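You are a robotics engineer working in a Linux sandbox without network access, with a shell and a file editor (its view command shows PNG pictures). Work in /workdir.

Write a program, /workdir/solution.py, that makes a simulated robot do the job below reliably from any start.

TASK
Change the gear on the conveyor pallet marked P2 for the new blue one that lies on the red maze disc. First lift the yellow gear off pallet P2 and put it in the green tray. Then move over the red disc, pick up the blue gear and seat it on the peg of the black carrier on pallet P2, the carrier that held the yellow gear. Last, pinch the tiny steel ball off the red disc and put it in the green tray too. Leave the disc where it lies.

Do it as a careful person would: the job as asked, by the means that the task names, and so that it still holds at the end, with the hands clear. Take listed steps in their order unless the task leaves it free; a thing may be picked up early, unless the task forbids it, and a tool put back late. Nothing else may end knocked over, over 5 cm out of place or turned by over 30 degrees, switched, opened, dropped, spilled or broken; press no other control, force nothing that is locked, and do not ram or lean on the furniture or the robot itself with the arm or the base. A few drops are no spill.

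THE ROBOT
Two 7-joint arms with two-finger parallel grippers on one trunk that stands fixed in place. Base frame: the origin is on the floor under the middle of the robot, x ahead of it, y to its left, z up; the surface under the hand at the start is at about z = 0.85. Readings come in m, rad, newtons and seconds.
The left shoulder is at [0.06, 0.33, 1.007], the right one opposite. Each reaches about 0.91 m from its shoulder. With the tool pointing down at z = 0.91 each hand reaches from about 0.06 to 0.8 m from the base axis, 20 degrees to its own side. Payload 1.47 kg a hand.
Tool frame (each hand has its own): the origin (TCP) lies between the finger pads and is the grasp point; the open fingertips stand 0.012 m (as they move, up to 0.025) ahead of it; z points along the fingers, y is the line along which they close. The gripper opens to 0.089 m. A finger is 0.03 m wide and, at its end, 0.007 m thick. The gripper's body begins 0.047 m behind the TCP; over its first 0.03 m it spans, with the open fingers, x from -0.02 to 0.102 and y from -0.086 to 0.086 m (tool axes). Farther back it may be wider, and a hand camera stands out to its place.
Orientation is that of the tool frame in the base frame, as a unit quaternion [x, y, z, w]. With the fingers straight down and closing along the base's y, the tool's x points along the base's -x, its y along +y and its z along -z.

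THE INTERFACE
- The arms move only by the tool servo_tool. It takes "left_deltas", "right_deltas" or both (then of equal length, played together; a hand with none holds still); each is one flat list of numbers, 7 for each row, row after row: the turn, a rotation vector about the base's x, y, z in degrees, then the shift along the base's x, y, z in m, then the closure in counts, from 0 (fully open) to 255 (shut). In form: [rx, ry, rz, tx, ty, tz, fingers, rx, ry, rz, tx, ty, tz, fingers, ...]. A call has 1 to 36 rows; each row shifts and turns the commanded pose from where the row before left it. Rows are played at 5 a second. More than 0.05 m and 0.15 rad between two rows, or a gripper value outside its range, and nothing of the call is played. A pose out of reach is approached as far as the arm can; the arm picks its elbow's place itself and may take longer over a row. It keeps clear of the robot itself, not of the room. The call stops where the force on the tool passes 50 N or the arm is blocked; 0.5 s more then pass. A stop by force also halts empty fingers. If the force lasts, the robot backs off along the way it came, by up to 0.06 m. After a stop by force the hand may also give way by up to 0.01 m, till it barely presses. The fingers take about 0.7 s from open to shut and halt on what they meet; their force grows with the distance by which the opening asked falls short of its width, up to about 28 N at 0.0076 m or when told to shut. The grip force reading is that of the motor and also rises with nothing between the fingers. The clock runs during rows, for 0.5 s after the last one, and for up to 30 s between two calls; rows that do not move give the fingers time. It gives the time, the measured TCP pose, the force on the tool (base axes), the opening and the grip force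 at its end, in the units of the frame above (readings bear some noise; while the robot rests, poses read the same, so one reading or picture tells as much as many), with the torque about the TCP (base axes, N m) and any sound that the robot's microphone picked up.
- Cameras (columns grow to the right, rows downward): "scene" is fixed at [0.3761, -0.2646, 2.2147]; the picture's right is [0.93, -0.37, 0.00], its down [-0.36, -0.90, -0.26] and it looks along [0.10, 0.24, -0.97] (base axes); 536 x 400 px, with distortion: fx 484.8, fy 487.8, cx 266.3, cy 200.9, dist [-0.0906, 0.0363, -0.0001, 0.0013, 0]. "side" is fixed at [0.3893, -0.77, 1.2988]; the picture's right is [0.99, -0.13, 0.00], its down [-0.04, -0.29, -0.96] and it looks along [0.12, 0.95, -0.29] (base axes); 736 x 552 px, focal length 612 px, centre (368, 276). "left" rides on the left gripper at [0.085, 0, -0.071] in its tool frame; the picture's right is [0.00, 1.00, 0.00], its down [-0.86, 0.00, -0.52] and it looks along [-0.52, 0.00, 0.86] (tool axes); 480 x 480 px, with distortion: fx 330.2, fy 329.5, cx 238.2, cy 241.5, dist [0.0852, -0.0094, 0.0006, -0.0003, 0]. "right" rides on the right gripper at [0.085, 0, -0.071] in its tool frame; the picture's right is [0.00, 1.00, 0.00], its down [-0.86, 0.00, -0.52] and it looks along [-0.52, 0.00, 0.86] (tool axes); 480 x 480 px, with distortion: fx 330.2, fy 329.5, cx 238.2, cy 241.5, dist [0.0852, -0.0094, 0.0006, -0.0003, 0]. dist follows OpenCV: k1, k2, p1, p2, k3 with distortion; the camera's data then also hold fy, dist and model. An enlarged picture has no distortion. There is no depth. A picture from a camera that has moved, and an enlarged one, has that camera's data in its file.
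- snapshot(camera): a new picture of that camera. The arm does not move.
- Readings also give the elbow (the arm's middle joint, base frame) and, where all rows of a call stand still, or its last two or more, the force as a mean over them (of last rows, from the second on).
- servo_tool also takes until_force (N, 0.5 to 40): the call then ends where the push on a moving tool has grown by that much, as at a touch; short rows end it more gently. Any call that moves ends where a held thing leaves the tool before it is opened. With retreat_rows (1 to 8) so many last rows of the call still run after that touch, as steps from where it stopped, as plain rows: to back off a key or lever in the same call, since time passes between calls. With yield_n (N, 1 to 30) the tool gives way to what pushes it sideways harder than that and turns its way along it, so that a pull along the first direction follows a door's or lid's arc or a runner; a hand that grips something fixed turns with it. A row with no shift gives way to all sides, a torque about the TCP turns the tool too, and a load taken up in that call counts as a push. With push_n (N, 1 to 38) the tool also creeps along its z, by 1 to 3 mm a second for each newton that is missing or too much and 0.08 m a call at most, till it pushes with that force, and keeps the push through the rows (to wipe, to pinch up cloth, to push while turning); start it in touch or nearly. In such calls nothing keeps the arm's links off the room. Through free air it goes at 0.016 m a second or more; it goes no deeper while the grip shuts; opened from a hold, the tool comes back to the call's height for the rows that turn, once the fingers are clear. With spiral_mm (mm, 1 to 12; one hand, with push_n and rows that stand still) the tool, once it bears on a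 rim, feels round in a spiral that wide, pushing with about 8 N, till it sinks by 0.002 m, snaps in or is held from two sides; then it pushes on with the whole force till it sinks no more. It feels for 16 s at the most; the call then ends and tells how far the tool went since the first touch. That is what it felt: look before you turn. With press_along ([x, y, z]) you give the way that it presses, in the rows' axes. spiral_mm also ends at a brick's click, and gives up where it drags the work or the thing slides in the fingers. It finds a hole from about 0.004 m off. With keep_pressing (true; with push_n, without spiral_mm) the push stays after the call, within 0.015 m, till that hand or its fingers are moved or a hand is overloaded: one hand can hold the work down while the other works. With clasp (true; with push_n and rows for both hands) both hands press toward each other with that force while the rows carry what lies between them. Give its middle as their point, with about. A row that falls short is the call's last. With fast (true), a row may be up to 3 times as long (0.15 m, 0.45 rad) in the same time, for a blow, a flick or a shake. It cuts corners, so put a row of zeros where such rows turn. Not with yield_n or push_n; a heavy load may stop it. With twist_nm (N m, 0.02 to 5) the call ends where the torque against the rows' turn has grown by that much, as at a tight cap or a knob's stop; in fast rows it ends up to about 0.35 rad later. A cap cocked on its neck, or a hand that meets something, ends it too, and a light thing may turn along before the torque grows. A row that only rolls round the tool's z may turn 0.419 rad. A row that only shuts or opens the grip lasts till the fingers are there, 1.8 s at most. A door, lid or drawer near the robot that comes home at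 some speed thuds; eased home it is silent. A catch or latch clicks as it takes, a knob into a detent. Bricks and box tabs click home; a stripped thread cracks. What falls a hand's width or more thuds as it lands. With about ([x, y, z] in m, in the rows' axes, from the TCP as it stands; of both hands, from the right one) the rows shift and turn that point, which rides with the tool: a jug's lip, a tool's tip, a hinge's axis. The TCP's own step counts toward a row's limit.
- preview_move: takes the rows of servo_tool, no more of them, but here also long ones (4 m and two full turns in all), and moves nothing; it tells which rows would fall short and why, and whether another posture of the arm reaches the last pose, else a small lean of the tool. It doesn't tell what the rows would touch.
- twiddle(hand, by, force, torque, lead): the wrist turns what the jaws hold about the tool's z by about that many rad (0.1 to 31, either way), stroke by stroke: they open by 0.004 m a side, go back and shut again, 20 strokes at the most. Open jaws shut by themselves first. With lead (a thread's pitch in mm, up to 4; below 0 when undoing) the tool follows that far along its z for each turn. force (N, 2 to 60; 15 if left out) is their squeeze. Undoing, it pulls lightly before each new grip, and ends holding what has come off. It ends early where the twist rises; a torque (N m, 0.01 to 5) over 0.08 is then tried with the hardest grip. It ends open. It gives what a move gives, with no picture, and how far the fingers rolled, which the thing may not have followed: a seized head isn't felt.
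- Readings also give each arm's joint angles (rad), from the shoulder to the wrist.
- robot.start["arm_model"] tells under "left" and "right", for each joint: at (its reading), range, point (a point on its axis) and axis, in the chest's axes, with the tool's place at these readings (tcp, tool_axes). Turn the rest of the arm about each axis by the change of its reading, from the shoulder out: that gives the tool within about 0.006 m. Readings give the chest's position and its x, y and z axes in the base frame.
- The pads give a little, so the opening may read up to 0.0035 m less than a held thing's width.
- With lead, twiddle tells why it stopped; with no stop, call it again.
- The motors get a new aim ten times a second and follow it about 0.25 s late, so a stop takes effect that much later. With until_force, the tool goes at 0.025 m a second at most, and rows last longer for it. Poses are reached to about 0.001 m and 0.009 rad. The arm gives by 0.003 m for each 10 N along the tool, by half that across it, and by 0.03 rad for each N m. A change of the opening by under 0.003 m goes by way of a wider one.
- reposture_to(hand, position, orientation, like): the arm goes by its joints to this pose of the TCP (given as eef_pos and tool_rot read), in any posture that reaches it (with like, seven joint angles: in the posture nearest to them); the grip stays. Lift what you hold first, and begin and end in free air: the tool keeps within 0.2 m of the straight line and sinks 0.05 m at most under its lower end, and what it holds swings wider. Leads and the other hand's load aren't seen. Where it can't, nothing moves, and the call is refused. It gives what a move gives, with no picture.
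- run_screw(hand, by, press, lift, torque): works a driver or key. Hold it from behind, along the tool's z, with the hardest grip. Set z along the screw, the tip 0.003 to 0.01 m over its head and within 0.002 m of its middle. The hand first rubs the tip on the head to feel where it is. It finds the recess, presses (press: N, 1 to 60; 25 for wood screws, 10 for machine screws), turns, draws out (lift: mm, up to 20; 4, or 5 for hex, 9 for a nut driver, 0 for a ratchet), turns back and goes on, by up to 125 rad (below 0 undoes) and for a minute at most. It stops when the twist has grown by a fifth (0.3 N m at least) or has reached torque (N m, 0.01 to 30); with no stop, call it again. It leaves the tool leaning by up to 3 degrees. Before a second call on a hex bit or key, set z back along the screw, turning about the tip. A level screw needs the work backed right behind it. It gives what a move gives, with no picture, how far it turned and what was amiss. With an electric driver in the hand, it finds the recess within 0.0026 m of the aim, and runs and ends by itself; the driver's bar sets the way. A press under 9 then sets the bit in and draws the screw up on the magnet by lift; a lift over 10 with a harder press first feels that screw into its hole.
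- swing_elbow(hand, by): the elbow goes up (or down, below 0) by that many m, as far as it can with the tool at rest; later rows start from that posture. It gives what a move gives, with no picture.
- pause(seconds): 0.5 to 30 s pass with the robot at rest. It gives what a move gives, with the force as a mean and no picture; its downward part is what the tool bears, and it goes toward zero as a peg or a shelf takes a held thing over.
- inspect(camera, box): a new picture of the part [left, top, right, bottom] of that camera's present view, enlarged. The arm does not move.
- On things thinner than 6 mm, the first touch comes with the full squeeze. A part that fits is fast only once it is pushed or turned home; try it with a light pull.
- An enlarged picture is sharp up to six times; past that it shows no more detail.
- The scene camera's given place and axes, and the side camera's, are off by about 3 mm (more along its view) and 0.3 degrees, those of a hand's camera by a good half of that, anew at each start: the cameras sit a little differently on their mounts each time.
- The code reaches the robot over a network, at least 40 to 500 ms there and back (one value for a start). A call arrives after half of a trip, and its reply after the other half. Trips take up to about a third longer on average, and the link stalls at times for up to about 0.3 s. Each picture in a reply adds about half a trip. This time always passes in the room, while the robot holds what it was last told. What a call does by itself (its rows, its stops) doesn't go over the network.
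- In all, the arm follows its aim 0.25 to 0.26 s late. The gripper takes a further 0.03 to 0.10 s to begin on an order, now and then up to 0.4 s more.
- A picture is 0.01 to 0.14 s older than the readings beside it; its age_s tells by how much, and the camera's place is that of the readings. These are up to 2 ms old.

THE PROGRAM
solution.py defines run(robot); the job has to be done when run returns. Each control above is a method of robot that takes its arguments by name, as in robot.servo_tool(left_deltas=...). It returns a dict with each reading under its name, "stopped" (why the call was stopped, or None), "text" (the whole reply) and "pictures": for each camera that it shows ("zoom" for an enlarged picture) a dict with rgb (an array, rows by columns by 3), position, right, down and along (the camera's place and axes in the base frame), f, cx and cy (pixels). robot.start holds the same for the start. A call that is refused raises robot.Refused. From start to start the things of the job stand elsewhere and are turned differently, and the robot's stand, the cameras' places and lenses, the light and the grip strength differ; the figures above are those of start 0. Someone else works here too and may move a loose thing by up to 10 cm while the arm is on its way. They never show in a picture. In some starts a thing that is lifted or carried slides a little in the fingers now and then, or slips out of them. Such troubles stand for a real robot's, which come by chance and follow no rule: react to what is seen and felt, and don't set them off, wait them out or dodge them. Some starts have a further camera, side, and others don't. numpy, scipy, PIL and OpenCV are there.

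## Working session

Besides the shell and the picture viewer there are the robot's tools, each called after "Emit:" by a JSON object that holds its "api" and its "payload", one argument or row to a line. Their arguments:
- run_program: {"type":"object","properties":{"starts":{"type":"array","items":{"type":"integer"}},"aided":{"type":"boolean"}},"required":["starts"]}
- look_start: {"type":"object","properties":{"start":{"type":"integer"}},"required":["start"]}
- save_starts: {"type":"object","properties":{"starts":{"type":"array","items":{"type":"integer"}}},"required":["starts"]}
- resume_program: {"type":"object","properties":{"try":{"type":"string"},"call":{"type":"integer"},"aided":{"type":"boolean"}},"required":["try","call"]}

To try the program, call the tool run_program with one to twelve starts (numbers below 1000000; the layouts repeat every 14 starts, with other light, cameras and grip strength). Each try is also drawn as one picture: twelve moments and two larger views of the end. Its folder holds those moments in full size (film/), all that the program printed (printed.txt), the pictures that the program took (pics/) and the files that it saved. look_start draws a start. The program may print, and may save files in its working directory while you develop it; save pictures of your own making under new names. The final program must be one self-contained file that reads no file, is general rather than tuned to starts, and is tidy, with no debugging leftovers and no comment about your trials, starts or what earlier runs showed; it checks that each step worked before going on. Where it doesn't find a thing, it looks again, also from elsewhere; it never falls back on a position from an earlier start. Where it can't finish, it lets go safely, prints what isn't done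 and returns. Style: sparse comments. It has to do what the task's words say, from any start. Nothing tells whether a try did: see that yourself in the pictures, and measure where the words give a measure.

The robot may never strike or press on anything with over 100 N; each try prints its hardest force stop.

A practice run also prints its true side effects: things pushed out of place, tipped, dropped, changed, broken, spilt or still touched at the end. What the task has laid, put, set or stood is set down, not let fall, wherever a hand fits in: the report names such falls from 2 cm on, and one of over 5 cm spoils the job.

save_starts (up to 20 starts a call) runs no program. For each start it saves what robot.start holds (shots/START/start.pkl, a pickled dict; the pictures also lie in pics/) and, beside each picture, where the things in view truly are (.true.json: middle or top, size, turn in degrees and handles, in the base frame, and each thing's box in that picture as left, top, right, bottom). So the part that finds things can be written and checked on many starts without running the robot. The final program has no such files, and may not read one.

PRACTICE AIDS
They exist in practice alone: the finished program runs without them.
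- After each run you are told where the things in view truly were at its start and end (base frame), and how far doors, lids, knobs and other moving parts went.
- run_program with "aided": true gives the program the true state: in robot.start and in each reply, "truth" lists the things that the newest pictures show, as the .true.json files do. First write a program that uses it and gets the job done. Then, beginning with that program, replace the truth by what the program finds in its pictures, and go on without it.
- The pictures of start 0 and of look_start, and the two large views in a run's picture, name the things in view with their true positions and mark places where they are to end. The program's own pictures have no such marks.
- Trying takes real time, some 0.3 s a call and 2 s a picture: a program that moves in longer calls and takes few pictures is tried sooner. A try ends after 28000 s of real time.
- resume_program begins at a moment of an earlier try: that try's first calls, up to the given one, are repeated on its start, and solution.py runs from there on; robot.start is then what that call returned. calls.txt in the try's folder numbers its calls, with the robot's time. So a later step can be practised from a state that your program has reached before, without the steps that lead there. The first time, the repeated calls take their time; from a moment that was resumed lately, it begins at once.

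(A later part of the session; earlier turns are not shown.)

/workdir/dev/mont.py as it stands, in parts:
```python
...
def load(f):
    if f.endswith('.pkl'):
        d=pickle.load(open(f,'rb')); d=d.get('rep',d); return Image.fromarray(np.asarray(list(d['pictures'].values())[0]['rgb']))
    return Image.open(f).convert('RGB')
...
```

Emit:
{"api": "run_program", "payload": {
  "starts": [4,8,13,14,15,16,17,18,19,20,21,22],
  "aided": true
}}

```text
start 4: the program ran to its end; ended at 332 s after 136 calls; force stops 0; side effects: gear yellow tipped; gear yellow was dropped, not set down; picture: runs/012_start4/film.png
truly, at the start (base frame, m): 9-tooth gear middle [0.733, -0.144, 1.026], turned -73.0 degrees; good tray top [0.507, 0.442, 0.854], turned 83.0 degrees; 12-tooth gear middle [0.46, -0.06, 0.892], turned -90.0 degrees; carrier top [0.732, -0.143, 1.008], turned -90.0 degrees; steel ball middle [0.382, -0.022, 0.878], turned 20.0 degrees; mode switch middle [0.428, -0.612, 0.924], turned to 0.0 degrees (shut 0.0, open 90.0); start button middle [0.352, -0.607, 0.918], slid to -0.0 (shut 0.0, open 0.004); loading stop switch middle [0.428, -0.678, 0.924], turned to 0.0 degrees (shut 0.0, open 90.0); stop button middle [0.352, -0.663, 0.918], slid to -0.0 (shut 0.0, open 0.004); jog button middle [0.352, -0.719, 0.918], slid to -0.0 (shut 0.0, open 0.004); inspection stop switch middle [0.428, -0.744, 0.924], turned to 0.0 degrees (shut 0.0, open 90.0); check button middle [0.352, -0.775, 0.918], slid to -0.0 (shut 0.0, open 0.004); ring light switch middle [0.428, -0.81, 0.924], turned to 0.0 degrees (shut 0.0, open 90.0); passed-parts tray middle [0.507, 0.442, 0.885], turned 83.0 degrees; reset button middle [0.352, -0.831, 0.918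], slid to -0.0 (shut 0.0, open 0.004)
truly, at the end (base frame, m): 9-tooth gear middle [0.358, 0.324, 0.892], turned -8.0 degrees; good tray top [0.507, 0.442, 0.854], turned 83.0 degrees; 12-tooth gear middle [0.46, -0.06, 0.892], turned -90.0 degrees; carrier top [0.732, -0.143, 1.008], turned -90.0 degrees; start button middle [0.352, -0.607, 0.918], slid to -0.0 (shut 0.0, open 0.004); stop button middle [0.352, -0.663, 0.918], slid to -0.0 (shut 0.0, open 0.004); jog button middle [0.352, -0.719, 0.918], slid to -0.0 (shut 0.0, open 0.004); mode switch middle [0.428, -0.612, 0.924], turned to 0.0 degrees (shut 0.0, open 90.0); loading stop switch middle [0.428, -0.678, 0.924], turned to 0.0 degrees (shut 0.0, open 90.0); check button middle [0.352, -0.775, 0.918], slid to -0.0 (shut 0.0, open 0.004); inspection stop switch middle [0.428, -0.744, 0.924], turned to 0.0 degrees (shut 0.0, open 90.0); reset button middle [0.352, -0.831, 0.918], slid to -0.0 (shut 0.0, open 0.004); ring light switch middle [0.428, -0.81, 0.924], turned to 0.0 degrees (shut 0.0, open 90.0)
truly, parts that move: mode switch turns from 0 (shut) to 90 (open) degrees: 0 at the start, 0 to 0 on the way, 0 at the end; start button slides from 0 (shut) to 4 (open) mm: -0 at the start, -0 to -0 on the way, -0 at the end; loading stop switch turns from 0 (shut) to 90 (open) degrees: 0 at the start, 0 to 0 on the way, 0 at the end; stop button slides from 0 (shut) to 4 (open) mm: -0 at the start, -0 to -0 on the way, -0 at the end; jog button slides from 0 (shut) to 4 (open) mm: -0 at the start, -0 to -0 on the way, -0 at the end; inspection stop switch turns from 0 (shut) to 90 (open) degrees: 0 at the start, 0 to 0 on the way, 0 at the end; check button slides from 0 (shut) to 4 (open) mm: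 -0 at the start, -0 to -0 on the way, -0 at the end; ring light switch turns from 0 (shut) to 90 (open) degrees: 0 at the start, 0 to 0 on the way, 0 at the end
Setback: the yellow gear slipped out of the left hand
Setback: the yellow gear is not to be seen
Setback: the yellow gear is not to be seen
Setback: the yellow gear is not to be seen
Setback: the yellow gear is not to be seen
Setback: the yellow gear is not to be seen
Setback: the yellow gear is not to be seen
Setback: the yellow gear is not to be seen
Not done: put the yellow gear in the tray; seat the blue gear on the peg; put the steel ball in the tray; check the result with the hands clear
end 332.2 pictures 51

start 8: the program ran to its end; ended at 156 s after 77 calls; force stops 0; side effects: red disc ball is still touched; picture: runs/012_start8/film.png
truly, at the start (base frame, m): 9-tooth gear middle [0.583, -0.194, 1.026], turned -73.0 degrees; good tray top [0.249, 0.232, 0.854], turned 143.0 degrees; 12-tooth gear middle [0.31, -0.11, 0.892], turned -90.0 degrees; carrier top [0.582, -0.193, 1.008], turned -90.0 degrees; mode switch middle [0.278, -0.662, 0.924], turned to 0.0 degrees (shut 0.0, open 90.0); loading stop switch middle [0.278, -0.728, 0.924], turned to 0.0 degrees (shut 0.0, open 90.0); start button middle [0.202, -0.657, 0.918], slid to -0.0 (shut 0.0, open 0.004); conveyor pallet middle [0.583, 0.167, 0.995], turned -90.0 degrees; stop button middle [0.202, -0.713, 0.918], slid to -0.0 (shut 0.0, open 0.004); inspection stop switch middle [0.278, -0.794, 0.924], turned to 0.0 degrees (shut 0.0, open 90.0); jog button middle [0.202, -0.769, 0.918], slid to -0.0 (shut 0.0, open 0.004); ring light switch middle [0.278, -0.86, 0.924], turned to 0.0 degrees (shut 0.0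, open 90.0); check button middle [0.202, -0.825, 0.918], slid to -0.0 (shut 0.0, open 0.004); passed-parts tray middle [0.249, 0.232, 0.885], turned 143.0 degrees; reset button middle [0.202, -0.881, 0.918], slid to -0.0 (shut 0.0, open 0.004); gear carrier middle [0.582, -0.193, 1.015], turned -90.0 degrees
truly, at the end (base frame, m): 9-tooth gear middle [0.257, 0.239, 0.872], turned -60.0 degrees; good tray top [0.249, 0.232, 0.854], turned 143.0 degrees; 12-tooth gear middle [0.583, -0.194, 1.026], turned -90.0 degrees; carrier top [0.582, -0.193, 1.008], turned -90.0 degrees; steel ball middle [0.201, 0.58, 1.185], turned -120.0 degrees; start button middle [0.202, -0.657, 0.918], slid to -0.0 (shut 0.0, open 0.004); mode switch middle [0.278, -0.662, 0.924], turned to 0.0 degrees (shut 0.0, open 90.0); stop button middle [0.202, -0.713, 0.918], slid to -0.0 (shut 0.0, open 0.004); loading stop switch middle [0.278, -0.728, 0.924], turned to 0.0 degrees (shut 0.0, open 90.0); jog button middle [0.202, -0.769, 0.918], slid to -0.0 (shut 0.0, open 0.004); inspection stop switch middle [0.278, -0.794, 0.924], turned to 0.0 degrees (shut 0.0, open 90.0); 10-tooth gear middle [0.21, 0.75, 0.868], turned 90.0 degrees; check button middle [0.202, -0.825, 0.918], slid to -0.0 (shut 0.0, open 0.004); 14-tooth gear middle [0.325, 0.755, 0.868], turned 85.0 degrees; ring light switch middle [0.278, -0.86, 0.924], turned to 0.0 degrees (shut 0.0, open 90.0); reset button middle [0.202, -0.881, 0.918], slid to -0.0 (shut 0.0, open 0.004)
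truly, parts that move: mode switch turns from 0 (shut) to 90 (open) degrees: 0 at the start, 0 to 0 on the way, 0 at the end; loading stop switch turns from 0 (shut) to 90 (open) degrees: 0 at the start, 0 to 0 on the way, 0 at the end; start button slides from 0 (shut) to 4 (open) mm: -0 at the start, -0 to -0 on the way, -0 at the end; stop button slides from 0 (shut) to 4 (open) mm: -0 at the start, -0 to -0 on the way, -0 at the end; inspection stop switch turns from 0 (shut) to 90 (open) degrees: 0 at the start, 0 to 0 on the way, 0 at the end; jog button slides from 0 (shut) to 4 (open) mm: -0 at the start, -0 to -0 on the way, -0 at the end; ring light switch turns from 0 (shut) to 90 (open) degrees: 0 at the start, 0 to 0 on the way, 0 at the end; check button slides from 0 (shut) to 4 (open) mm: -0 at the start, -0 to -0 on the way, -0 at the end
Setback: the left hand has no way in
Setback: the left hand has no way in
Setback: the left hand has no way in
Setback: the left hand has no way in
Setback: the left hand has no way in
Setback: the left hand has no way in
Setback: the left hand has no way in
Setback: the left hand has no way in
Not done: put the steel ball in the tray; check the result with the hands clear
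end 156.4 pictures 24

start 13: the program ran to its end; ended at 152 s after 83 calls; force stops 0; side effects: none; picture: runs/012_start13/film.png
truly, at the start (base frame, m): 9-tooth gear middle [0.683, -0.144, 1.026], turned -73.0 degrees; good tray top [0.414, 0.268, 0.854], turned -78.0 degrees; 12-tooth gear middle [0.41, -0.06, 0.892], turned -90.0 degrees; carrier top [0.682, -0.143, 1.008], turned -90.0 degrees; steel ball middle [0.339, -0.036, 0.878], turned 39.0 degrees; mode switch middle [0.378, -0.612, 0.924], turned to 0.0 degrees (shut 0.0, open 90.0); loading stop switch middle [0.378, -0.678, 0.924], turned to 0.0 degrees (shut 0.0, open 90.0); inspection stop switch middle [0.378, -0.744, 0.924], turned to 0.0 degrees (shut 0.0, open 90.0); stop button middle [0.302, -0.663, 0.918], slid to -0.0 (shut 0.0, open 0.004); start button middle [0.302, -0.607, 0.918], slid to -0.0 (shut 0.0, open 0.004); speed dial middle [0.462, -0.832, 0.924], turned to 90.0 degrees (shut 0.0, open 180.0); ring light switch middle [0.378, -0.81, 0.924], turned to 0.0 degrees (shut 0.0, open 90.0); jog button middle [0.302, -0.719, 0.918], slid to -0.0 (shut 0.0, open 0.004); check button middle [0.302, -0.775, 0.918], slid to -0.0 (shut 0.0, open 0.004); reset button middle [0.302, -0.831, 0.918], slid to -0.0 (shut 0.0, open 0.004); main switch middle [0.456, -0.92, 0.922], turned to 90.0 degrees (shut 0.0, open 90.0)
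truly, at the end (base frame, m): 9-tooth gear middle [0.419, 0.287, 0.872], turned -70.0 degrees; good tray top [0.414, 0.268, 0.854], turned -78.0 degrees; 12-tooth gear middle [0.683, -0.142, 1.026], turned -90.0 degrees; carrier top [0.682, -0.143, 1.008], turned -90.0 degrees; steel ball middle [0.425, 0.209, 0.858], turned 89.0 degrees; start button middle [0.302, -0.607, 0.918], slid to -0.0 (shut 0.0, open 0.004); stop button middle [0.302, -0.663, 0.918], slid to -0.0 (shut 0.0, open 0.004); mode switch middle [0.378, -0.612, 0.924], turned to 0.0 degrees (shut 0.0, open 90.0); jog button middle [0.302, -0.719, 0.918], slid to -0.0 (shut 0.0, open 0.004); loading stop switch middle [0.378, -0.678, 0.924], turned to 0.0 degrees (shut 0.0, open 90.0); check button middle [0.302, -0.775, 0.918], slid to -0.0 (shut 0.0, open 0.004); inspection stop switch middle [0.378, -0.744, 0.924], turned to 0.0 degrees (shut 0.0, open 90.0); reset button middle [0.302, -0.831, 0.918], slid to -0.0 (shut 0.0, open 0.004); ring light switch middle [0.378, -0.81, 0.924], turned to 0.0 degrees (shut 0.0, open 90.0); 10-tooth gear middle [0.31, 0.8, 0.868], turned 90.0 degrees; emergency stop middle [0.325, -0.915, 0.946], slid to 0.0 (shut 0.0, open 0.009)
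truly, parts that move: mode switch turns from 0 (shut) to 90 (open) degrees: 0 at the start, 0 to 0 on the way, 0 at the end; loading stop switch turns from 0 (shut) to 90 (open) degrees: 0 at the start, 0 to 0 on the way, 0 at the end; inspection stop switch turns from 0 (shut) to 90 (open) degrees: 0 at the start, 0 to 0 on the way, 0 at the end; stop button slides from 0 (shut) to 4 (open) mm: -0 at the start, -0 to -0 on the way, -0 at the end; start button slides from 0 (shut) to 4 (open) mm: -0 at the start, -0 to -0 on the way, -0 at the end; speed dial turns from 0 (shut) to 180 (open) degrees: 90 at the start, 90 to 90 on the way, 90 at the end; ring light switch turns from 0 (shut) to 90 (open) degrees: 0 at the start, 0 to 0 on the way, 0 at the end; jog button slides from 0 (shut) to 4 (open) mm: -0 at the start, -0 to -0 on the way, -0 at the end
end 151.6 pictures 27

start 14: the program ran to its end; ended at 161 s after 92 calls; force stops 0; side effects: none; picture: runs/012_start14/film.png
truly, at the start (base frame, m): 9-tooth gear middle [0.733, -0.144, 1.026], turned -73.0 degrees; good tray top [0.511, 0.196, 0.854], turned 179.0 degrees; 12-tooth gear middle [0.46, -0.06, 0.892], turned -90.0 degrees; carrier top [0.732, -0.143, 1.008], turned -90.0 degrees; steel ball middle [0.402, -0.098, 0.878], turned -125.0 degrees; start button middle [0.352, -0.607, 0.918], slid to -0.0 (shut 0.0, open 0.004); passed-parts tray middle [0.511, 0.196, 0.885], turned 179.0 degrees; stop button middle [0.352, -0.663, 0.918], slid to -0.0 (shut 0.0, open 0.004); mode switch middle [0.428, -0.612, 0.924], turned to 0.0 degrees (shut 0.0, open 90.0); loading stop switch middle [0.428, -0.678, 0.924], turned to 0.0 degrees (shut 0.0, open 90.0); jog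 button middle [0.352, -0.719, 0.918], slid to -0.0 (shut 0.0, open 0.004); maze disc middle [0.44, -0.06, 0.862], turned -90.0 degrees; loading stop finger middle [0.707, 0.13, 0.983], slid to -0.0 (shut 0.0, open 0.042); inspection stop switch middle [0.428, -0.744, 0.924], turned to 0.0 degrees (shut 0.0, open 90.0); check button middle [0.352, -0.775, 0.918], slid to -0.0 (shut 0.0, open 0.004); conveyor pallet middle [0.733, 0.217, 0.995], turned -90.0 degrees
truly, at the end (base frame, m): 9-tooth gear middle [0.53, 0.206, 0.872], turned -40.0 degrees; good tray top [0.512, 0.196, 0.854], turned 179.0 degrees; 12-tooth gear middle [0.731, -0.142, 1.026], turned -100.0 degrees; carrier top [0.732, -0.143, 1.008], turned -90.0 degrees; steel ball middle [0.463, 0.197, 0.858], turned -74.0 degrees; start button middle [0.352, -0.607, 0.918], slid to -0.0 (shut 0.0, open 0.004); 10-tooth gear middle [0.36, 0.8, 0.868], turned 90.0 degrees
truly, parts that move: start button slides from 0 (shut) to 4 (open) mm: -0 at the start, -0 to -0 on the way, -0 at the end; stop button slides from 0 (shut) to 4 (open) mm: -0 at the start, -0 to -0 on the way, -0 at the end; mode switch turns from 0 (shut) to 90 (open) degrees: 0 at the start, 0 to 0 on the way, 0 at the end; loading stop switch turns from 0 (shut) to 90 (open) degrees: 0 at the start, 0 to 0 on the way, 0 at the end; jog button slides from 0 (shut) to 4 (open) mm: -0 at the start, -0 to -0 on the way, -0 at the end; loading stop finger slides from 0 (shut) to 42 (open) mm: -0 at the start, -0 to -0 on the way, -0 at the end; inspection stop switch turns from 0 (shut) to 90 (open) degrees: 0 at the start, 0 to 0 on the way, 0 at the end; check button slides from 0 (shut) to 4 (open) mm: -0 at the start, -0 to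 -0 on the way, -0 at the end
end 160.2 pictures 33

start 15: the program ran to its end; ended at 138 s after 83 calls; force stops 0; side effects: none; picture: runs/012_start15/film.png
truly, at the start (base frame, m): 9-tooth gear middle [0.733, -0.194, 1.026], turned -73.0 degrees; good tray top [0.536, 0.146, 0.854], turned 18.0 degrees; 12-tooth gear middle [0.46, -0.11, 0.892], turned -90.0 degrees; carrier top [0.732, -0.193, 1.008], turned -90.0 degrees; steel ball middle [0.38, -0.087, 0.878], turned 42.0 degrees; start button middle [0.352, -0.657, 0.918], slid to -0.0 (shut 0.0, open 0.004); mode switch middle [0.428, -0.662, 0.924], turned to 0.0 degrees (shut 0.0, open 90.0); stop button middle [0.352, -0.713, 0.918], slid to -0.0 (shut 0.0, open 0.004); loading stop switch middle [0.428, -0.728, 0.924], turned to 0.0 degrees (shut 0.0, open 90.0); jog button middle [0.352, -0.769, 0.918], slid to -0.0 (shut 0.0, open 0.004); inspection stop switch middle [0.428, -0.794, 0.924], turned to 0.0 degrees (shut 0.0, open 90.0); check button middle [0.352, -0.825, 0.918], slid to -0.0 (shut 0.0, open 0.004); ring light switch middle [0.428, -0.86, 0.924], turned to 0.0 degrees (shut 0.0, open 90.0); passed-parts tray middle [0.536, 0.146, 0.885], turned 18.0 degrees; reset button middle [0.352, -0.881, 0.918], slid to -0.0 (shut 0.0, open 0.004); speed dial middle [0.512, -0.882, 0.924], turned to 90.0 degrees (shut 0.0, open 180.0)
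truly, at the end (base frame, m): 9-tooth gear middle [0.549, 0.162, 0.872], turned -30.0 degrees; good tray top [0.536, 0.146, 0.854], turned 18.0 degrees; 12-tooth gear middle [0.731, -0.192, 1.026], turned -80.0 degrees; carrier top [0.732, -0.193, 1.008], turned -90.0 degrees; steel ball middle [0.48, 0.127, 0.858], turned 22.0 degrees; start button middle [0.352, -0.657, 0.918], slid to -0.0 (shut 0.0, open 0.004); stop button middle [0.352, -0.713, 0.918], slid to -0.0 (shut 0.0, open 0.004); mode switch middle [0.428, -0.662, 0.924], turned to 0.0 degrees (shut 0.0, open 90.0); jog button middle [0.352, -0.769, 0.918], slid to -0.0 (shut 0.0, open 0.004); loading stop switch middle [0.428, -0.728, 0.924], turned to 0.0 degrees (shut 0.0, open 90.0); check button middle [0.352, -0.825, 0.918], slid to -0.0 (shut 0.0, open 0.004); 10-tooth gear middle [0.36, 0.75, 0.868], turned 90.0 degrees; inspection stop switch middle [0.428, -0.794, 0.924], turned to 0.0 degrees (shut 0.0, open 90.0); reset button middle [0.352, -0.881, 0.918], slid to -0.0 (shut 0.0, open 0.004)
truly, parts that move: start button slides from 0 (shut) to 4 (open) mm: -0 at the start, -0 to -0 on the way, -0 at the end; mode switch turns from 0 (shut) to 90 (open) degrees: 0 at the start, 0 to 0 on the way, 0 at the end; stop button slides from 0 (shut) to 4 (open) mm: -0 at the start, -0 to -0 on the way, -0 at the end; loading stop switch turns from 0 (shut) to 90 (open) degrees: 0 at the start, 0 to 0 on the way, 0 at the end; jog button slides from 0 (shut) to 4 (open) mm: -0 at the start, -0 to -0 on the way, -0 at the end; inspection stop switch turns from 0 (shut) to 90 (open) degrees: 0 at the start, 0 to 0 on the way, 0 at the end; check button slides from 0 (shut) to 4 (open) mm: -0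 at the start, -0 to -0 on the way, -0 at the end; ring light switch turns from 0 (shut) to 90 (open) degrees: 0 at the start, 0 to 0 on the way, 0 at the end
end 137.5 pictures 27

start 16: the program ran to its end; ended at 184 s after 85 calls; force stops 0; side effects: none; picture: runs/012_start16/film.png
truly, at the start (base frame, m): 9-tooth gear middle [0.733, -0.143, 1.026], turned -73.0 degrees; good tray top [0.486, 0.235, 0.854], turned -30.0 degrees; 12-tooth gear middle [0.46, -0.06, 0.892], turned -90.0 degrees; carrier top [0.732, -0.143, 1.008], turned -90.0 degrees; steel ball middle [0.447, -0.115, 0.878], turned -112.0 degrees; passed-parts tray middle [0.486, 0.235, 0.885], turned -30.0 degrees; maze disc middle [0.44, -0.06, 0.862], turned -90.0 degrees; loading stop finger middle [0.707, 0.131, 0.983], slid to -0.0 (shut 0.0, open 0.042); conveyor pallet middle [0.732, 0.217, 0.995], turned -90.0 degrees; inspection stop finger middle [0.707, -0.229, 0.983], slid to -0.0 (shut 0.0, open 0.042); gear carrier middle [0.732, -0.143, 1.015], turned -90.0 degrees; conveyor pallet middle [0.732, -0.143, 0.995], turned -90.0 degrees
truly, at the end (base frame, m): 9-tooth gear middle [0.491, 0.246, 0.872], turned -50.0 degrees; good tray top [0.486, 0.235, 0.854], turned -30.0 degrees; 12-tooth gear middle [0.733, -0.143, 1.026], turned -100.0 degrees; carrier top [0.733, -0.143, 1.008], turned -90.0 degrees; steel ball middle [0.538, 0.209, 0.858], turned -102.0 degrees; start button middle [0.352, -0.607, 0.918], slid to -0.0 (shut 0.0, open 0.004); stop button middle [0.352, -0.663, 0.918], slid to -0.0 (shut 0.0, open 0.004); jog button middle [0.352, -0.719, 0.918], slid to -0.0 (shut 0.0, open 0.004); mode switch middle [0.428, -0.612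, 0.924], turned to 0.0 degrees (shut 0.0, open 90.0); loading stop switch middle [0.428, -0.678, 0.924], turned to 0.0 degrees (shut 0.0, open 90.0); check button middle [0.352, -0.775, 0.918], slid to -0.0 (shut 0.0, open 0.004); inspection stop switch middle [0.428, -0.744, 0.924], turned to 0.0 degrees (shut 0.0, open 90.0); reset button middle [0.352, -0.831, 0.918], slid to -0.0 (shut 0.0, open 0.004); ring light switch middle [0.428, -0.81, 0.924], turned to 0.0 degrees (shut 0.0, open 90.0); 10-tooth gear middle [0.36, 0.8, 0.868], turned 90.0 degrees
truly, parts that move: loading stop finger slides from 0 (shut) to 42 (open) mm: -0 at the start, -0 to -0 on the way, -0 at the end; inspection stop finger slides from 0 (shut) to 42 (open) mm: -0 at the start, -0 to -0 on the way, -0 at the end; mode switch turns from 0 (shut) to 90 (open) degrees: 0 at the start, 0 to 0 on the way, 0 at the end; loading stop switch turns from 0 (shut) to 90 (open) degrees: 0 at the start, 0 to 0 on the way, 0 at the end; inspection stop switch turns from 0 (shut) to 90 (open) degrees: 0 at the start, 0 to 0 on the way, 0 at the end; reset button slides from 0 (shut) to 4 (open) mm: -0 at the start, -0 to -0 on the way, -0 at the end; ring light switch turns from 0 (shut) to 90 (open) degrees: 0 at the start, 0 to 0 on the way, 0 at the end; start button slides from 0 (shut) to 4 (open) mm: -0 at the start, -0 to -0 on the way, -0 at the end
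end 183.0 pictures 27

start 17: the program ran to its end; ended at 236 s after 125 calls; force stops 0; side effects: none; picture: runs/012_start17/film.png
truly, at the start (base frame, m): 9-tooth gear middle [0.783, -0.094, 1.026], turned -73.0 degrees; good tray top [0.471, 0.461, 0.854], turned 110.0 degrees; 12-tooth gear middle [0.51, -0.01, 0.892], turned -90.0 degrees; carrier top [0.782, -0.093, 1.008], turned -90.0 degrees; steel ball middle [0.449, 0.063, 0.878], turned -54.0 degrees; start button middle [0.402, -0.557, 0.918], slid to -0.0 (shut 0.0, open 0.004); stop button middle [0.402, -0.613, 0.918], slid to -0.0 (shut 0.0, open 0.004); mode switch middle [0.478, -0.562, 0.924], turned to 0.0 degrees (shut 0.0, open 90.0); loading stop switch middle [0.478, -0.628, 0.924], turned to 0.0 degrees (shut 0.0, open 90.0); jog button middle [0.402, -0.669, 0.918], slid to -0.0 (shut 0.0, open 0.004); inspection stop switch middle [0.478, -0.694, 0.924], turned to 0.0 degrees (shut 0.0, open 90.0); check button middle [0.402, -0.725, 0.918], slid to -0.0 (shut 0.0, open 0.004); passed-parts tray middle [0.471, 0.461, 0.885], turned 110.0 degrees
truly, at the end (base frame, m): 9-tooth gear middle [0.483, 0.464, 0.872], turned -30.0 degrees; good tray top [0.471, 0.461, 0.854], turned 109.0 degrees; 12-tooth gear middle [0.782, -0.093, 1.026], turned -130.0 degrees; carrier top [0.782, -0.093, 1.008], turned -90.0 degrees; steel ball middle [0.452, 0.515, 0.858], turned 86.0 degrees; start button middle [0.402, -0.557, 0.918], slid to -0.0 (shut 0.0, open 0.004); mode switch middle [0.478, -0.562, 0.924], turned to 0.0 degrees (shut 0.0, open 90.0); loading stop switch middle [0.478, -0.628, 0.924], turned to 0.0 degrees (shut 0.0, open 90.0); inspection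 stop switch middle [0.478, -0.694, 0.924], turned to 0.0 degrees (shut 0.0, open 90.0); ring light switch middle [0.478, -0.76, 0.924], turned to 0.0 degrees (shut 0.0, open 90.0); passed-parts tray middle [0.471, 0.461, 0.885], turned 109.0 degrees; emergency stop middle [0.425, -0.865, 0.946], slid to 0.0 (shut 0.0, open 0.009)
truly, parts that move: start button slides from 0 (shut) to 4 (open) mm: -0 at the start, -0 to -0 on the way, -0 at the end; stop button slides from 0 (shut) to 4 (open) mm: -0 at the start, -0 to -0 on the way, -0 at the end; mode switch turns from 0 (shut) to 90 (open) degrees: 0 at the start, 0 to 0 on the way, 0 at the end; loading stop switch turns from 0 (shut) to 90 (open) degrees: 0 at the start, 0 to 0 on the way, 0 at the end; jog button slides from 0 (shut) to 4 (open) mm: -0 at the start, -0 to -0 on the way, -0 at the end; inspection stop switch turns from 0 (shut) to 90 (open) degrees: 0 at the start, 0 to 0 on the way, 0 at the end; check button slides from 0 (shut) to 4 (open) mm: -0 at the start, -0 to -0 on the way, -0 at the end; ring light switch turns from 0 (shut) to 90 (open) degrees: 0 at the start, 0 to 0 on the way, 0 at the end
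Setback: the yellow gear slipped out of the right hand
Setback: the yellow gear slipped out of the left hand
Setback: the blue gear slipped out of the right hand
end 236.3 pictures 36

start 18: the program ran to its end; ended at 435 s after 262 calls; force stops 0; side effects: none; picture: runs/012_start18/film.png
truly, at the start (base frame, m): 9-tooth gear middle [0.733, -0.144, 1.026], turned -73.0 degrees; good tray top [0.507, 0.442, 0.854], turned 83.0 degrees; 12-tooth gear middle [0.46, -0.06, 0.892], turned -90.0 degrees; carrier top [0.732, -0.143, 1.008], turned -90.0 degrees; steel ball middle [0.382, -0.022, 0.878], turned 20.0 degrees; mode switch middle [0.428, -0.612, 0.924], turned to 0.0 degrees (shut 0.0, open 90.0); start button middle [0.352, -0.607, 0.918], slid to -0.0 (shut 0.0, open 0.004); loading stop switch middle [0.428, -0.678, 0.924], turned to 0.0 degrees (shut 0.0, open 90.0); stop button middle [0.352, -0.663, 0.918], slid to -0.0 (shut 0.0, open 0.004); jog button middle [0.352, -0.719, 0.918], slid to -0.0 (shut 0.0, open 0.004); inspection stop switch middle [0.428, -0.744, 0.924], turned to 0.0 degrees (shut 0.0, open 90.0); passed-parts tray middle [0.507, 0.442, 0.885], turned 83.0 degrees
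truly, at the end (base frame, m): 9-tooth gear middle [0.508, 0.442, 0.872], turned -70.0 degrees; good tray top [0.507, 0.442, 0.854], turned 83.0 degrees; 12-tooth gear middle [0.732, -0.145, 1.026], turned -100.0 degrees; carrier top [0.733, -0.144, 1.008], turned -90.0 degrees; steel ball middle [0.382, -0.022, 0.878], turned 20.0 degrees; start button middle [0.352, -0.607, 0.918], slid to -0.0 (shut 0.0, open 0.004); mode switch middle [0.428, -0.612, 0.924], turned to 0.0 degrees (shut 0.0, open 90.0); 10-tooth gear middle [0.36, 0.8, 0.868], turned 90.0 degrees
truly, parts that move: mode switch turns from 0 (shut) to 90 (open) degrees: 0 at the start, 0 to 0 on the way, 0 at the end; start button slides from 0 (shut) to 4 (open) mm: -0 at the start, -0 to -0 on the way, -0 at the end; loading stop switch turns from 0 (shut) to 90 (open) degrees: 0 at the start, 0 to 0 on the way, 0 at the end; stop button slides from 0 (shut) to 4 (open) mm: -0 at the start, -0 to -0 on the way, -0 at the end; jog button slides from 0 (shut) to 4 (open) mm: -0 at the start, -0 to -0 on the way, -0 at the end; inspection stop switch turns from 0 (shut) to 90 (open) degrees: 0 at the start, 0 to 0 on the way, 0 at the end; inspection stop finger slides from 0 (shut) to 42 (open) mm: -0 at the start, -0 to -0 on the way, -0 at the end; loading stop finger slides from 0 (shut) to 42 (open) mm: -0 at the start, -0 to -0 on the way, -0 at the end
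Setback: the yellow gear slipped out of the right hand
Setback: the yellow gear slipped out of the left hand
Setback: the left hand has no way in
Setback: the left hand has no way in
Setback: the left hand has no way in
Setback: the left hand has no way in
Setback: the left hand has no way in
Setback: the left hand has no way in
Setback: the left hand has no way in
Setback: the left hand has no way in
Not done: put the steel ball in the tray; check the result with the hands clear
end 434.8 pictures 124

start 19: the program ran to its end; ended at 148 s after 86 calls; force stops 0; side effects: none; picture: runs/012_start19/film.png
truly, at the start (base frame, m): 9-tooth gear middle [0.683, -0.194, 1.026], turned -73.0 degrees; good tray top [0.346, 0.171, 0.854], turned -84.0 degrees; 12-tooth gear middle [0.41, -0.11, 0.892], turned -90.0 degrees; carrier top [0.682, -0.193, 1.008], turned -90.0 degrees; steel ball middle [0.336, -0.149, 0.878], turned -110.0 degrees; passed-parts tray middle [0.346, 0.171, 0.885], turned -84.0 degrees; maze disc middle [0.39, -0.11, 0.862], turned -90.0 degrees; conveyor pallet middle [0.683, 0.167, 0.995], turned -90.0 degrees; gear carrier middle [0.682, -0.193, 1.015], turned -90.0 degrees; conveyor pallet middle [0.682, -0.193, 0.995], turned -90.0 degrees
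truly, at the end (base frame, m): 9-tooth gear middle [0.354, 0.191, 0.872], turned -80.0 degrees; good tray top [0.346, 0.171, 0.854], turned -84.0 degrees; 12-tooth gear middle [0.683, -0.192, 1.026], turned -100.0 degrees; carrier top [0.683, -0.193, 1.008], turned -90.0 degrees; steel ball middle [0.351, 0.122, 0.858], turned -40.0 degrees; start button middle [0.302, -0.657, 0.918], slid to -0.0 (shut 0.0, open 0.004); stop button middle [0.302, -0.713, 0.918], slid to -0.0 (shut 0.0, open 0.004); mode switch middle [0.378, -0.662, 0.924], turned to 0.0 degrees (shut 0.0, open 90.0); loading stop switch middle [0.378, -0.728, 0.924], turned to 0.0 degrees (shut 0.0, open 90.0); 10-tooth gear middle [0.31, 0.75, 0.868], turned 90.0 degrees; 14-tooth gear middle [0.425, 0.755, 0.868], turned 85.0 degrees
truly, parts that move: start button slides from 0 (shut) to 4 (open) mm: -0 at the start, -0 to -0 on the way, -0 at the end; mode switch turns from 0 (shut) to 90 (open) degrees: 0 at the start, 0 to 0 on the way, 0 at the end; loading stop switch turns from 0 (shut) to 90 (open) degrees: 0 at the start, 0 to 0 on the way, 0 at the end; stop button slides from 0 (shut) to 4 (open) mm: -0 at the start, -0 to -0 on the way, -0 at the end; right bend wheel turns from 0 (shut) to 360 (open) degrees: 0 at the start, 0 to 0 on the way, 0 at the end
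end 147.9 pictures 28

start 20: the program ran to its end; ended at 188 s after 90 calls; force stops 0; side effects: gear yellow was dropped, not set down; 9-tooth gear was let fall 17 cm into its place; picture: runs/012_start20/film.png
truly, at the start (base frame, m): 9-tooth gear middle [0.783, -0.143, 1.026], turned -73.0 degrees; good tray top [0.539, 0.287, 0.854], turned 86.0 degrees; 12-tooth gear middle [0.51, -0.06, 0.892], turned -90.0 degrees; carrier top [0.782, -0.143, 1.008], turned -90.0 degrees; steel ball middle [0.576, -0.074, 0.878], turned 25.0 degrees; passed-parts tray middle [0.539, 0.287, 0.885], turned 86.0 degrees; maze disc middle [0.49, -0.06, 0.862], turned -90.0 degrees
truly, at the end (base frame, m): 9-tooth gear middle [0.457, 0.064, 0.882], turned 43.0 degrees; good tray top [0.539, 0.287, 0.854], turned 86.0 degrees; 12-tooth gear middle [0.51, -0.06, 0.892], turned -90.0 degrees; carrier top [0.782, -0.143, 1.008], turned -90.0 degrees; start button middle [0.402, -0.607, 0.918], slid to -0.0 (shut 0.0, open 0.004); stop button middle [0.402, -0.663, 0.918], slid to -0.0 (shut 0.0, open 0.004); jog button middle [0.402, -0.719, 0.918], slid to -0.0 (shut 0.0, open 0.004); mode switch middle [0.478, -0.612, 0.924], turned to 0.0 degrees (shut 0.0, open 90.0); check button middle [0.402, -0.775, 0.918], slid to -0.0 (shut 0.0, open 0.004); loading stop switch middle [0.478, -0.678, 0.924], turned to 0.0 degrees (shut 0.0, open 90.0); inspection stop switch middle [0.478, -0.744, 0.924], turned to 0.0 degrees (shut 0.0, open 90.0); reset button middle [0.402, -0.831, 0.918], slid to -0.0 (shut 0.0, open 0.004)
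truly, parts that move: start button slides from 0 (shut) to 4 (open) mm: -0 at the start, -0 to -0 on the way, -0 at the end; stop button slides from 0 (shut) to 4 (open) mm: -0 at the start, -0 to -0 on the way, -0 at the end; jog button slides from 0 (shut) to 4 (open) mm: -0 at the start, -0 to -0 on the way, -0 at the end; mode switch turns from 0 (shut) to 90 (open) degrees: 0 at the start, 0 to 0 on the way, 0 at the end; check button slides from 0 (shut) to 4 (open) mm: -0 at the start, -0 to -0 on the way, -0 at the end; loading stop switch turns from 0 (shut) to 90 (open) degrees: 0 at the start, 0 to 0 on the way, 0 at the end; inspection stop switch turns from 0 (shut) to 90 (open) degrees: 0 at the start, 0 to 0 on the way, 0 at the end; reset button slides from 0 (shut) to 4 (open) mm: -0 at the start, -0 to -0 on the way, -0 at the end
Setback: the yellow gear slipped out of the right hand
Setback: the yellow gear is not to be seen
Setback: the yellow gear is not to be seen
Setback: the yellow gear is not to be seen
Setback: the yellow gear is not to be seen
Setback: the yellow gear is not to be seen
Setback: the yellow gear is not to be seen
Setback: the yellow gear is not to be seen
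Not done: put the yellow gear in the tray; seat the blue gear on the peg; put the steel ball in the tray; check the result with the hands clear
end 187.9 pictures 40

start 21: the program ran to its end; ended at 227 s after 117 calls; force stops 0; side effects: none; picture: runs/012_start21/film.png
truly, at the start (base frame, m): 9-tooth gear middle [0.783, -0.144, 1.026], turned -73.0 degrees; good tray top [0.424, 0.345, 0.854], turned 83.0 degrees; 12-tooth gear middle [0.51, -0.06, 0.892], turned -90.0 degrees; carrier top [0.782, -0.143, 1.008], turned -90.0 degrees; steel ball middle [0.435, -0.102, 0.878], turned 167.0 degrees; start button middle [0.402, -0.607, 0.918], slid to -0.0 (shut 0.0, open 0.004); mode switch middle [0.478, -0.612, 0.924], turned to 0.0 degrees (shut 0.0, open 90.0); stop button middle [0.402, -0.663, 0.918], slid to -0.0 (shut 0.0, open 0.004); loading stop switch middle [0.478, -0.678, 0.924], turned to 0.0 degrees (shut 0.0, open 90.0); jog button middle [0.402, -0.719, 0.918], slid to -0.0 (shut 0.0, open 0.004); inspection stop switch middle [0.478, -0.744, 0.924], turned to 0.0 degrees (shut 0.0, open 90.0); check button middle [0.402, -0.775, 0.918], slid to -0.0 (shut 0.0, open 0.004); ring light switch middle [0.478, -0.81, 0.924], turned to 0.0 degrees (shut 0.0, open 90.0); passed-parts tray middle [0.424, 0.345, 0.885], turned 83.0 degrees; speed dial middle [0.562, -0.832, 0.924], turned to 90.0 degrees (shut 0.0, open 180.0); emergency stop middle [0.425, -0.915, 0.946], slid to 0.0 (shut 0.0, open 0.009)
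truly, at the end (base frame, m): 9-tooth gear middle [0.439, 0.344, 0.872], turned -41.0 degrees; good tray top [0.426, 0.345, 0.854], turned 82.0 degrees; 12-tooth gear middle [0.782, -0.143, 1.026], turned -100.0 degrees; carrier top [0.782, -0.143, 1.008], turned -90.0 degrees; steel ball middle [0.434, 0.406, 0.858], turned -53.0 degrees; start button middle [0.402, -0.607, 0.918], slid to -0.0 (shut 0.0, open 0.004); stop button middle [0.402, -0.663, 0.918], slid to -0.0 (shut 0.0, open 0.004); jog button middle [0.402, -0.719, 0.918], slid to -0.0 (shut 0.0, open 0.004); mode switch middle [0.478, -0.612, 0.924], turned to 0.0 degrees (shut 0.0, open 90.0); loading stop switch middle [0.478, -0.678, 0.924], turned to 0.0 degrees (shut 0.0, open 90.0); inspection stop switch middle [0.478, -0.744, 0.924], turned to 0.0 degrees (shut 0.0, open 90.0)
truly, parts that move: start button slides from 0 (shut) to 4 (open) mm: -0 at the start, -0 to -0 on the way, -0 at the end; mode switch turns from 0 (shut) to 90 (open) degrees: 0 at the start, 0 to 0 on the way, 0 at the end; stop button slides from 0 (shut) to 4 (open) mm: -0 at the start, -0 to -0 on the way, -0 at the end; loading stop switch turns from 0 (shut) to 90 (open) degrees: 0 at the start, 0 to 0 on the way, 0 at the end; jog button slides from 0 (shut) to 4 (open) mm: -0 at the start, -0 to -0 on the way, -0 at the end; inspection stop switch turns from 0 (shut) to 90 (open) degrees: 0 at the start, 0 to 0 on the way, 0 at the end; check button slides from 0 (shut) to 4 (open) mm: -0 at the start, -0 to -0 on the way, -0 at the end; ring light switch turns from 0 (shut) to 90 (open) degrees: 0 at the start, 0 to 0 on the way, 0 at the end
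Setback: the yellow gear slipped out of the left hand
end 226.5 pictures 35

start 22: the program ran to its end; ended at 167 s after 84 calls; force stops 0; side effects: none; picture: runs/012_start22/film.png
truly, at the start (base frame, m): 9-tooth gear middle [0.583, -0.194, 1.026], turned -73.0 degrees; good tray top [0.249, 0.232, 0.854], turned 143.0 degrees; 12-tooth gear middle [0.31, -0.11, 0.892], turned -90.0 degrees; carrier top [0.582, -0.193, 1.008], turned -90.0 degrees; mode switch middle [0.278, -0.662, 0.924], turned to 0.0 degrees (shut 0.0, open 90.0); conveyor pallet middle [0.583, 0.167, 0.995], turned -90.0 degrees; loading stop finger middle [0.557, 0.08, 0.983], slid to -0.0 (shut 0.0, open 0.042); loading stop switch middle [0.278, -0.728, 0.924], turned to 0.0 degrees (shut 0.0, open 90.0); start button middle [0.202, -0.657, 0.918], slid to -0.0 (shut 0.0, open 0.004); stop button middle [0.202, -0.713, 0.918], slid to -0.0 (shut 0.0, open 0.004); passed-parts tray middle [0.249, 0.232, 0.885], turned 143.0 degrees; inspection stop switch middle [0.278, -0.794, 0.924], turned to 0.0 degrees (shut 0.0, open 90.0); jog button middle [0.202, -0.769, 0.918], slid to -0.0 (shut 0.0, open 0.004); ring light switch middle [0.278, -0.86, 0.924], turned to 0.0 degrees (shut 0.0, open 90.0); check button middle [0.202, -0.825, 0.918], slid to -0.0 (shut 0.0, open 0.004); speed dial middle [0.362, -0.882, 0.924], turned to 90.0 degrees (shut 0.0, open 180.0)
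truly, at the end (base frame, m): 9-tooth gear middle [0.257, 0.242, 0.872], turned -59.0 degrees; good tray top [0.251, 0.233, 0.854], turned 144.0 degrees; 12-tooth gear middle [0.583, -0.193, 1.026], turned -90.0 degrees; carrier top [0.582, -0.193, 1.008], turned -90.0 degrees; steel ball middle [0.298, 0.199, 0.858], turned -160.0 degrees; start button middle [0.202, -0.657, 0.918], slid to -0.0 (shut 0.0, open 0.004); mode switch middle [0.278, -0.662, 0.924], turned to 0.0 degrees (shut 0.0, open 90.0); stop button middle [0.202, -0.713, 0.918], slid to -0.0 (shut 0.0, open 0.004); loading stop switch middle [0.278, -0.728, 0.924], turned to 0.0 degrees (shut 0.0, open 90.0); inspection stop switch middle [0.278, -0.794, 0.924], turned to 0.0 degrees (shut 0.0, open 90.0); 10-tooth gear middle [0.21, 0.75, 0.868], turned 90.0 degrees; 14-tooth gear middle [0.325, 0.755, 0.868], turned 85.0 degrees; ring light switch middle [0.278, -0.86, 0.924], turned to 0.0 degrees (shut 0.0, open 90.0); speed dial middle [0.362, -0.882, 0.924], turned to 90.0 degrees (shut 0.0, open 180.0)
truly, parts that move: mode switch turns from 0 (shut) to 90 (open) degrees: 0 at the start, 0 to 0 on the way, 0 at the end; loading stop finger slides from 0 (shut) to 42 (open) mm: -0 at the start, -0 to -0 on the way, -0 at the end; loading stop switch turns from 0 (shut) to 90 (open) degrees: 0 at the start, 0 to 0 on the way, 0 at the end; start button slides from 0 (shut) to 4 (open) mm: -0 at the start, -0 to -0 on the way, -0 at the end; stop button slides from 0 (shut) to 4 (open) mm: -0 at the start, -0 to -0 on the way, -0 at the end; inspection stop switch turns from 0 (shut) to 90 (open) degrees: 0 at the start, 0 to 0 on the way, 0 at the end; jog button slides from 0 (shut)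 to 4 (open) mm: -0 at the start, -0 to -0 on the way, -0 at the end; ring light switch turns from 0 (shut) to 90 (open) degrees: 0 at the start, 0 to 0 on the way, 0 at the end
end 165.3 pictures 28
```

```bash
cd /workdir && for s in 4 17 18 20 21; do echo == $s; sed 's/ j \[[^]]*\]//' runs/012_start$s/log.txt | grep -B9 'TROUBLE.*slipped' | grep -v -e picture -e ' see ' | sed 's/err \[[^]]*\] w/w/; s/F \[[^]]*\]//; s/(.*hand): the held thing left the tool//' | cut -c1-150; done
```

```text
== 4
   #30 t70.8 l 4r [0.4467, 0.256, 0.912] az0 tilt12 w 0.0887  {'until_force': 6}
   #32 t73.9 l 9r [0.4444, 0.2543, 0.8768] az0 tilt12 w 0.0887  {'until_force': 6}
   #33 t75.5 l 1r [0.4444, 0.2544, 0.8771] az0 tilt12 w 0.0821  
      truth 9-tooth gear [0.446, 0.254, 0.898] tilt 0
   #34 t77.7 l 7r [0.4445, 0.2544, 0.907] az0 tilt12 w 0.0821  {'until_force': 20}
      truth 9-tooth gear [0.393, 0.32, 0.892] tilt 90
   #35 t80.6 l 13r [0.4559, 0.3883, 1.071] az15 tilt12 w 0.0   stopped:stopped in row 11 ;
TROUBLE the yellow gear slipped out of the left hand
== 17
   #11 t30.0 r 4r [0.7817, -0.094, 1.0708] az37 tilt38 w 0.089  {'until_force': 6}
   #13 t32.9 r 9r [0.7824, -0.0936, 1.0385] az37 tilt38 w 0.089  {'until_force': 6}
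   #14 t34.4 r 1r [0.7824, -0.0936, 1.0386] az37 tilt38 w 0.0823  
      truth 9-tooth gear [0.783, -0.094, 1.056] tilt 0
   #15 t36.4 r 7r [0.7819, -0.0933, 1.0685] az37 tilt38 w 0.0823  {'until_force': 20}
      truth 9-tooth gear [0.57, 0.281, 0.868] tilt 0
   #16 t43.1 r 29r [0.5282, 0.2489, 0.92] az50 tilt38 w 0.0   stopped:stopped in row 29  heard:thud
TROUBLE the yellow gear slipped out of the right hand
--
   #25 t65.0 l 2r [0.5704, 0.2819, 0.9237] az-11 tilt12 w 0.089  {'until_force': 6}
   #26 t66.5 l 4r [0.5702, 0.2817, 0.9122] az-11 tilt12 w 0.089  {'until_force': 6}
   #28 t69.5 l 9r [0.5703, 0.282, 0.8781] az-11 tilt12 w 0.089  {'until_force': 6}
   #29 t71.0 l 1r [0.5704, 0.282, 0.8783] az-11 tilt12 w 0.0825  
      truth 9-tooth gear [0.57, 0.263, 0.868] tilt 0
   #30 t73.6 l 7r [0.5717, 0.2821, 0.9142] az-11 tilt12 w 0.0002  {'until_force': 20}
TROUBLE the yellow gear slipped out of the left hand
--
   #62 t132.9 r 1r [0.5096, -0.0113, 0.942] az75 tilt38 w 0.0836  
   #63 t135.3 r 9r [0.5095, -0.0108, 0.9071] az75 tilt38 w 0.0836  {'until_force': 6}
   #64 t137.2 r 1r [0.5095, -0.0109, 0.9072] az75 tilt38 w 0.0667  
      truth 12-tooth gear [0.509, -0.01, 0.923] tilt 0
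   #65 t139.3 r 7r [0.5086, -0.0109, 0.9383] az75 tilt38 w 0.0667  {'until_force': 20}
      truth 12-tooth gear [0.51, -0.011, 0.892] tilt 0
   #66 t141.3 r 17r [0.5207, -0.0158, 1.042] az72 tilt38 w 0.0   stopped:stopped in row 7 ;
TROUBLE the blue gear slipped out of the right hand
== 18
   #11 t29.4 r 4r [0.7337, -0.1421, 1.0717] az37 tilt30 w 0.0888  {'until_force': 6}
   #13 t32.9 r 9r [0.7344, -0.1427, 1.0372] az37 tilt30 w 0.0888  {'until_force': 6}
   #14 t34.8 r 1r [0.7343, -0.1426, 1.0376] az37 tilt30 w 0.0824  
      truth 9-tooth gear [0.733, -0.144, 1.057] tilt 0
   #15 t37.1 r 7r [0.7337, -0.142, 1.0682] az37 tilt30 w 0.0824  {'until_force': 20}
      truth 9-tooth gear [0.412, 0.217, 0.868] tilt 0
   #16 t44.6 r 31r [0.4372, 0.2385, 0.9174] az60 tilt30 w 0.0   stopped:stopped in row 31  heard:thud
TROUBLE the yellow gear slipped out of the right hand
--
   #27 t69.1 l 1r [0.4134, 0.2153, 0.9113] az-21 tilt12 w 0.0888  
   #28 t71.8 l 9r [0.414, 0.2152, 0.8761] az-21 tilt12 w 0.0888  {'until_force': 6}
   #29 t73.6 l 1r [0.4141, 0.215, 0.8766] az-21 tilt12 w 0.0824  
      truth 9-tooth gear [0.411, 0.216, 0.899] tilt 0
   #30 t75.9 l 7r [0.4139, 0.2156, 0.907] az-21 tilt12 w 0.0824  {'until_force': 20}
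      truth 9-tooth gear [0.435, 0.275, 0.868] tilt 0
   #31 t78.7 l 15r [0.4482, 0.3491, 1.0319] az-20 tilt12 w 0.0001   stopped:stopped in row 10 ;
TROUBLE the yellow gear slipped out of the left hand
== 20
   #13 t30.8 r 1r [0.783, -0.1438, 1.0708] az37 tilt30 w 0.0887  
   #14 t33.1 r 9r [0.7822, -0.1431, 1.0381] az37 tilt30 w 0.0887  {'until_force': 6}
   #15 t34.6 r 1r [0.7823, -0.1434, 1.0383] az37 tilt30 w 0.0824  
      truth 9-tooth gear [0.784, -0.144, 1.055] tilt 0
   #16 t36.5 r 7r [0.783, -0.144, 1.0666] az37 tilt30 w 0.0824  {'until_force': 20}
      truth 9-tooth gear [0.457, 0.064, 0.882] tilt 22
   #17 t40.0 r 28r [0.6331, 0.0497, 1.0816] az45 tilt30 w 0.0002   stopped:stopped in row 14 
TROUBLE the yellow gear slipped out of the right hand
== 21
   #30 t68.6 l 2r [0.5267, 0.1626, 0.9237] az-10 tilt12 w 0.0889  {'until_force': 6}
   #31 t70.1 l 4r [0.5264, 0.1624, 0.9116] az-10 tilt12 w 0.0889  {'until_force': 6}
   #33 t73.0 l 9r [0.5252, 0.1623, 0.8775] az-10 tilt12 w 0.0889  {'until_force': 6}
   #34 t74.6 l 1r [0.525, 0.1623, 0.8778] az-10 tilt12 w 0.0823  
   #35 t76.8 l 7r [0.5249, 0.1618, 0.9084] az-10 tilt12 w 0.072  {'until_force': 20}
      truth 9-tooth gear [0.528, 0.153, 0.868] tilt 0
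   #36 t78.2 l 18r [0.5252, 0.1622, 0.9258] az-10 tilt12 w 0.0   stopped:stopped in row 3 ; 
TROUBLE the yellow gear slipped out of the left hand
```

```bash
cd /workdir && for s in 4 8 13 14 15 16 17 18 19 20 21 22; do echo "$s: $(grep '^ load' runs/012_start$s/log.txt | sed 's/.*hold //; s/ cam.*//; s/, /,/g; s/ tilt /t/' | tr '\n' ' ')"; done; python3 - <<'P'
import pickle,glob
for s in (4,8,13,14,15,16,17,18,19,20,21,22):
    out=[]
    for f in sorted(glob.glob(f'runs/012_start{s}/p*.pkl')):
        l=pickle.load(open(f,'rb'))['last']
        for h in ('left','right'):
            if l[h+'_grasp_force']>5: out.append(f"{h[0]}{l[h+'_grasp_force']:.0f}")
    print(s,' '.join(out))
P
```

```text
4: [-10.8,0.5,16.7]t29.8 
8: [-0.3,-0.1,6.9]t0.3 [-0.4,-0.3,6.5]t0.5 [-0.2,-0.4,7.0]t0.4 [-3.0,-0.1,14.1]t12.1 [-2.6,0.0,13.6]t12.3 
13: [-4.5,0.2,9.9]t22.7 [-4.4,0.5,9.7]t22.8 [-5.5,-0.1,13.8]t22.7 [-5.9,0.3,13.7]t22.5 
14: [-3.0,0.6,10.1]t22.5 [-4.8,0.6,15.3]t21.8 [-7.4,-0.3,13.4]t30.0 [-7.2,-0.5,13.2]t29.9 
15: [-4.3,-0.1,10.6]t22.0 [-4.3,0.2,10.7]t22.1 [-13.3,-0.2,19.0]t26.2 [-13.0,-0.1,18.8]t26.4 
16: [-5.5,0.8,9.2]t30.0 [-7.2,0.8,12.3]t30.3 [-9.0,-0.3,13.7]t30.1 [-9.5,-0.4,13.5]t28.3 
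17: [-0.8,0.1,8.2]t12.1 [-4.5,0.0,12.8]t11.9 [-9.9,-0.3,12.7]t37.6 [-12.5,0.4,12.2]t33.1 
18: [-3.7,0.1,8.1]t11.8 [-3.3,0.0,7.9]t12.0 [-10.1,-0.6,13.8]t25.2 [-10.2,-0.2,12.9]t25.0 
19: [-3.4,0.1,8.9]t21.9 [-3.6,0.6,9.0]t22.0 [-5.7,0.1,15.1]t22.0 [-5.9,0.1,15.3]t22.0 
20: 
21: [-9.8,0.2,17.3]t31.1 [-9.4,0.2,17.4]t31.1 [-1.7,-0.0,8.0]t11.8 [-2.1,0.1,7.9]t11.7 [-7.7,-0.4,13.8]t29.0 [-7.3,-0.4,13.0]t29.0 
22: [-0.2,0.4,17.5]t0.3 [-0.5,-0.4,24.4]t0.9 [-3.5,-0.0,15.5]t11.9 [-7.0,0.0,17.6]t10.6 
4 r23
8 r26 r27 r27 r27 r27
13 r28 r28 r28 r28 r28
14 r24 r24 r24 r24 l23
15 r25 r25 r24 r24 r25
16 r28 r28 r28 r28 l28
17 l28 l28 r28 r28 l28
18 l28 l27 r28 r28
19 r28 r28 r28 r28 r28
20 
21 r28 r28 l28 l27 r28 r27 l28
22 r28 r28 r28 r27 r28
```

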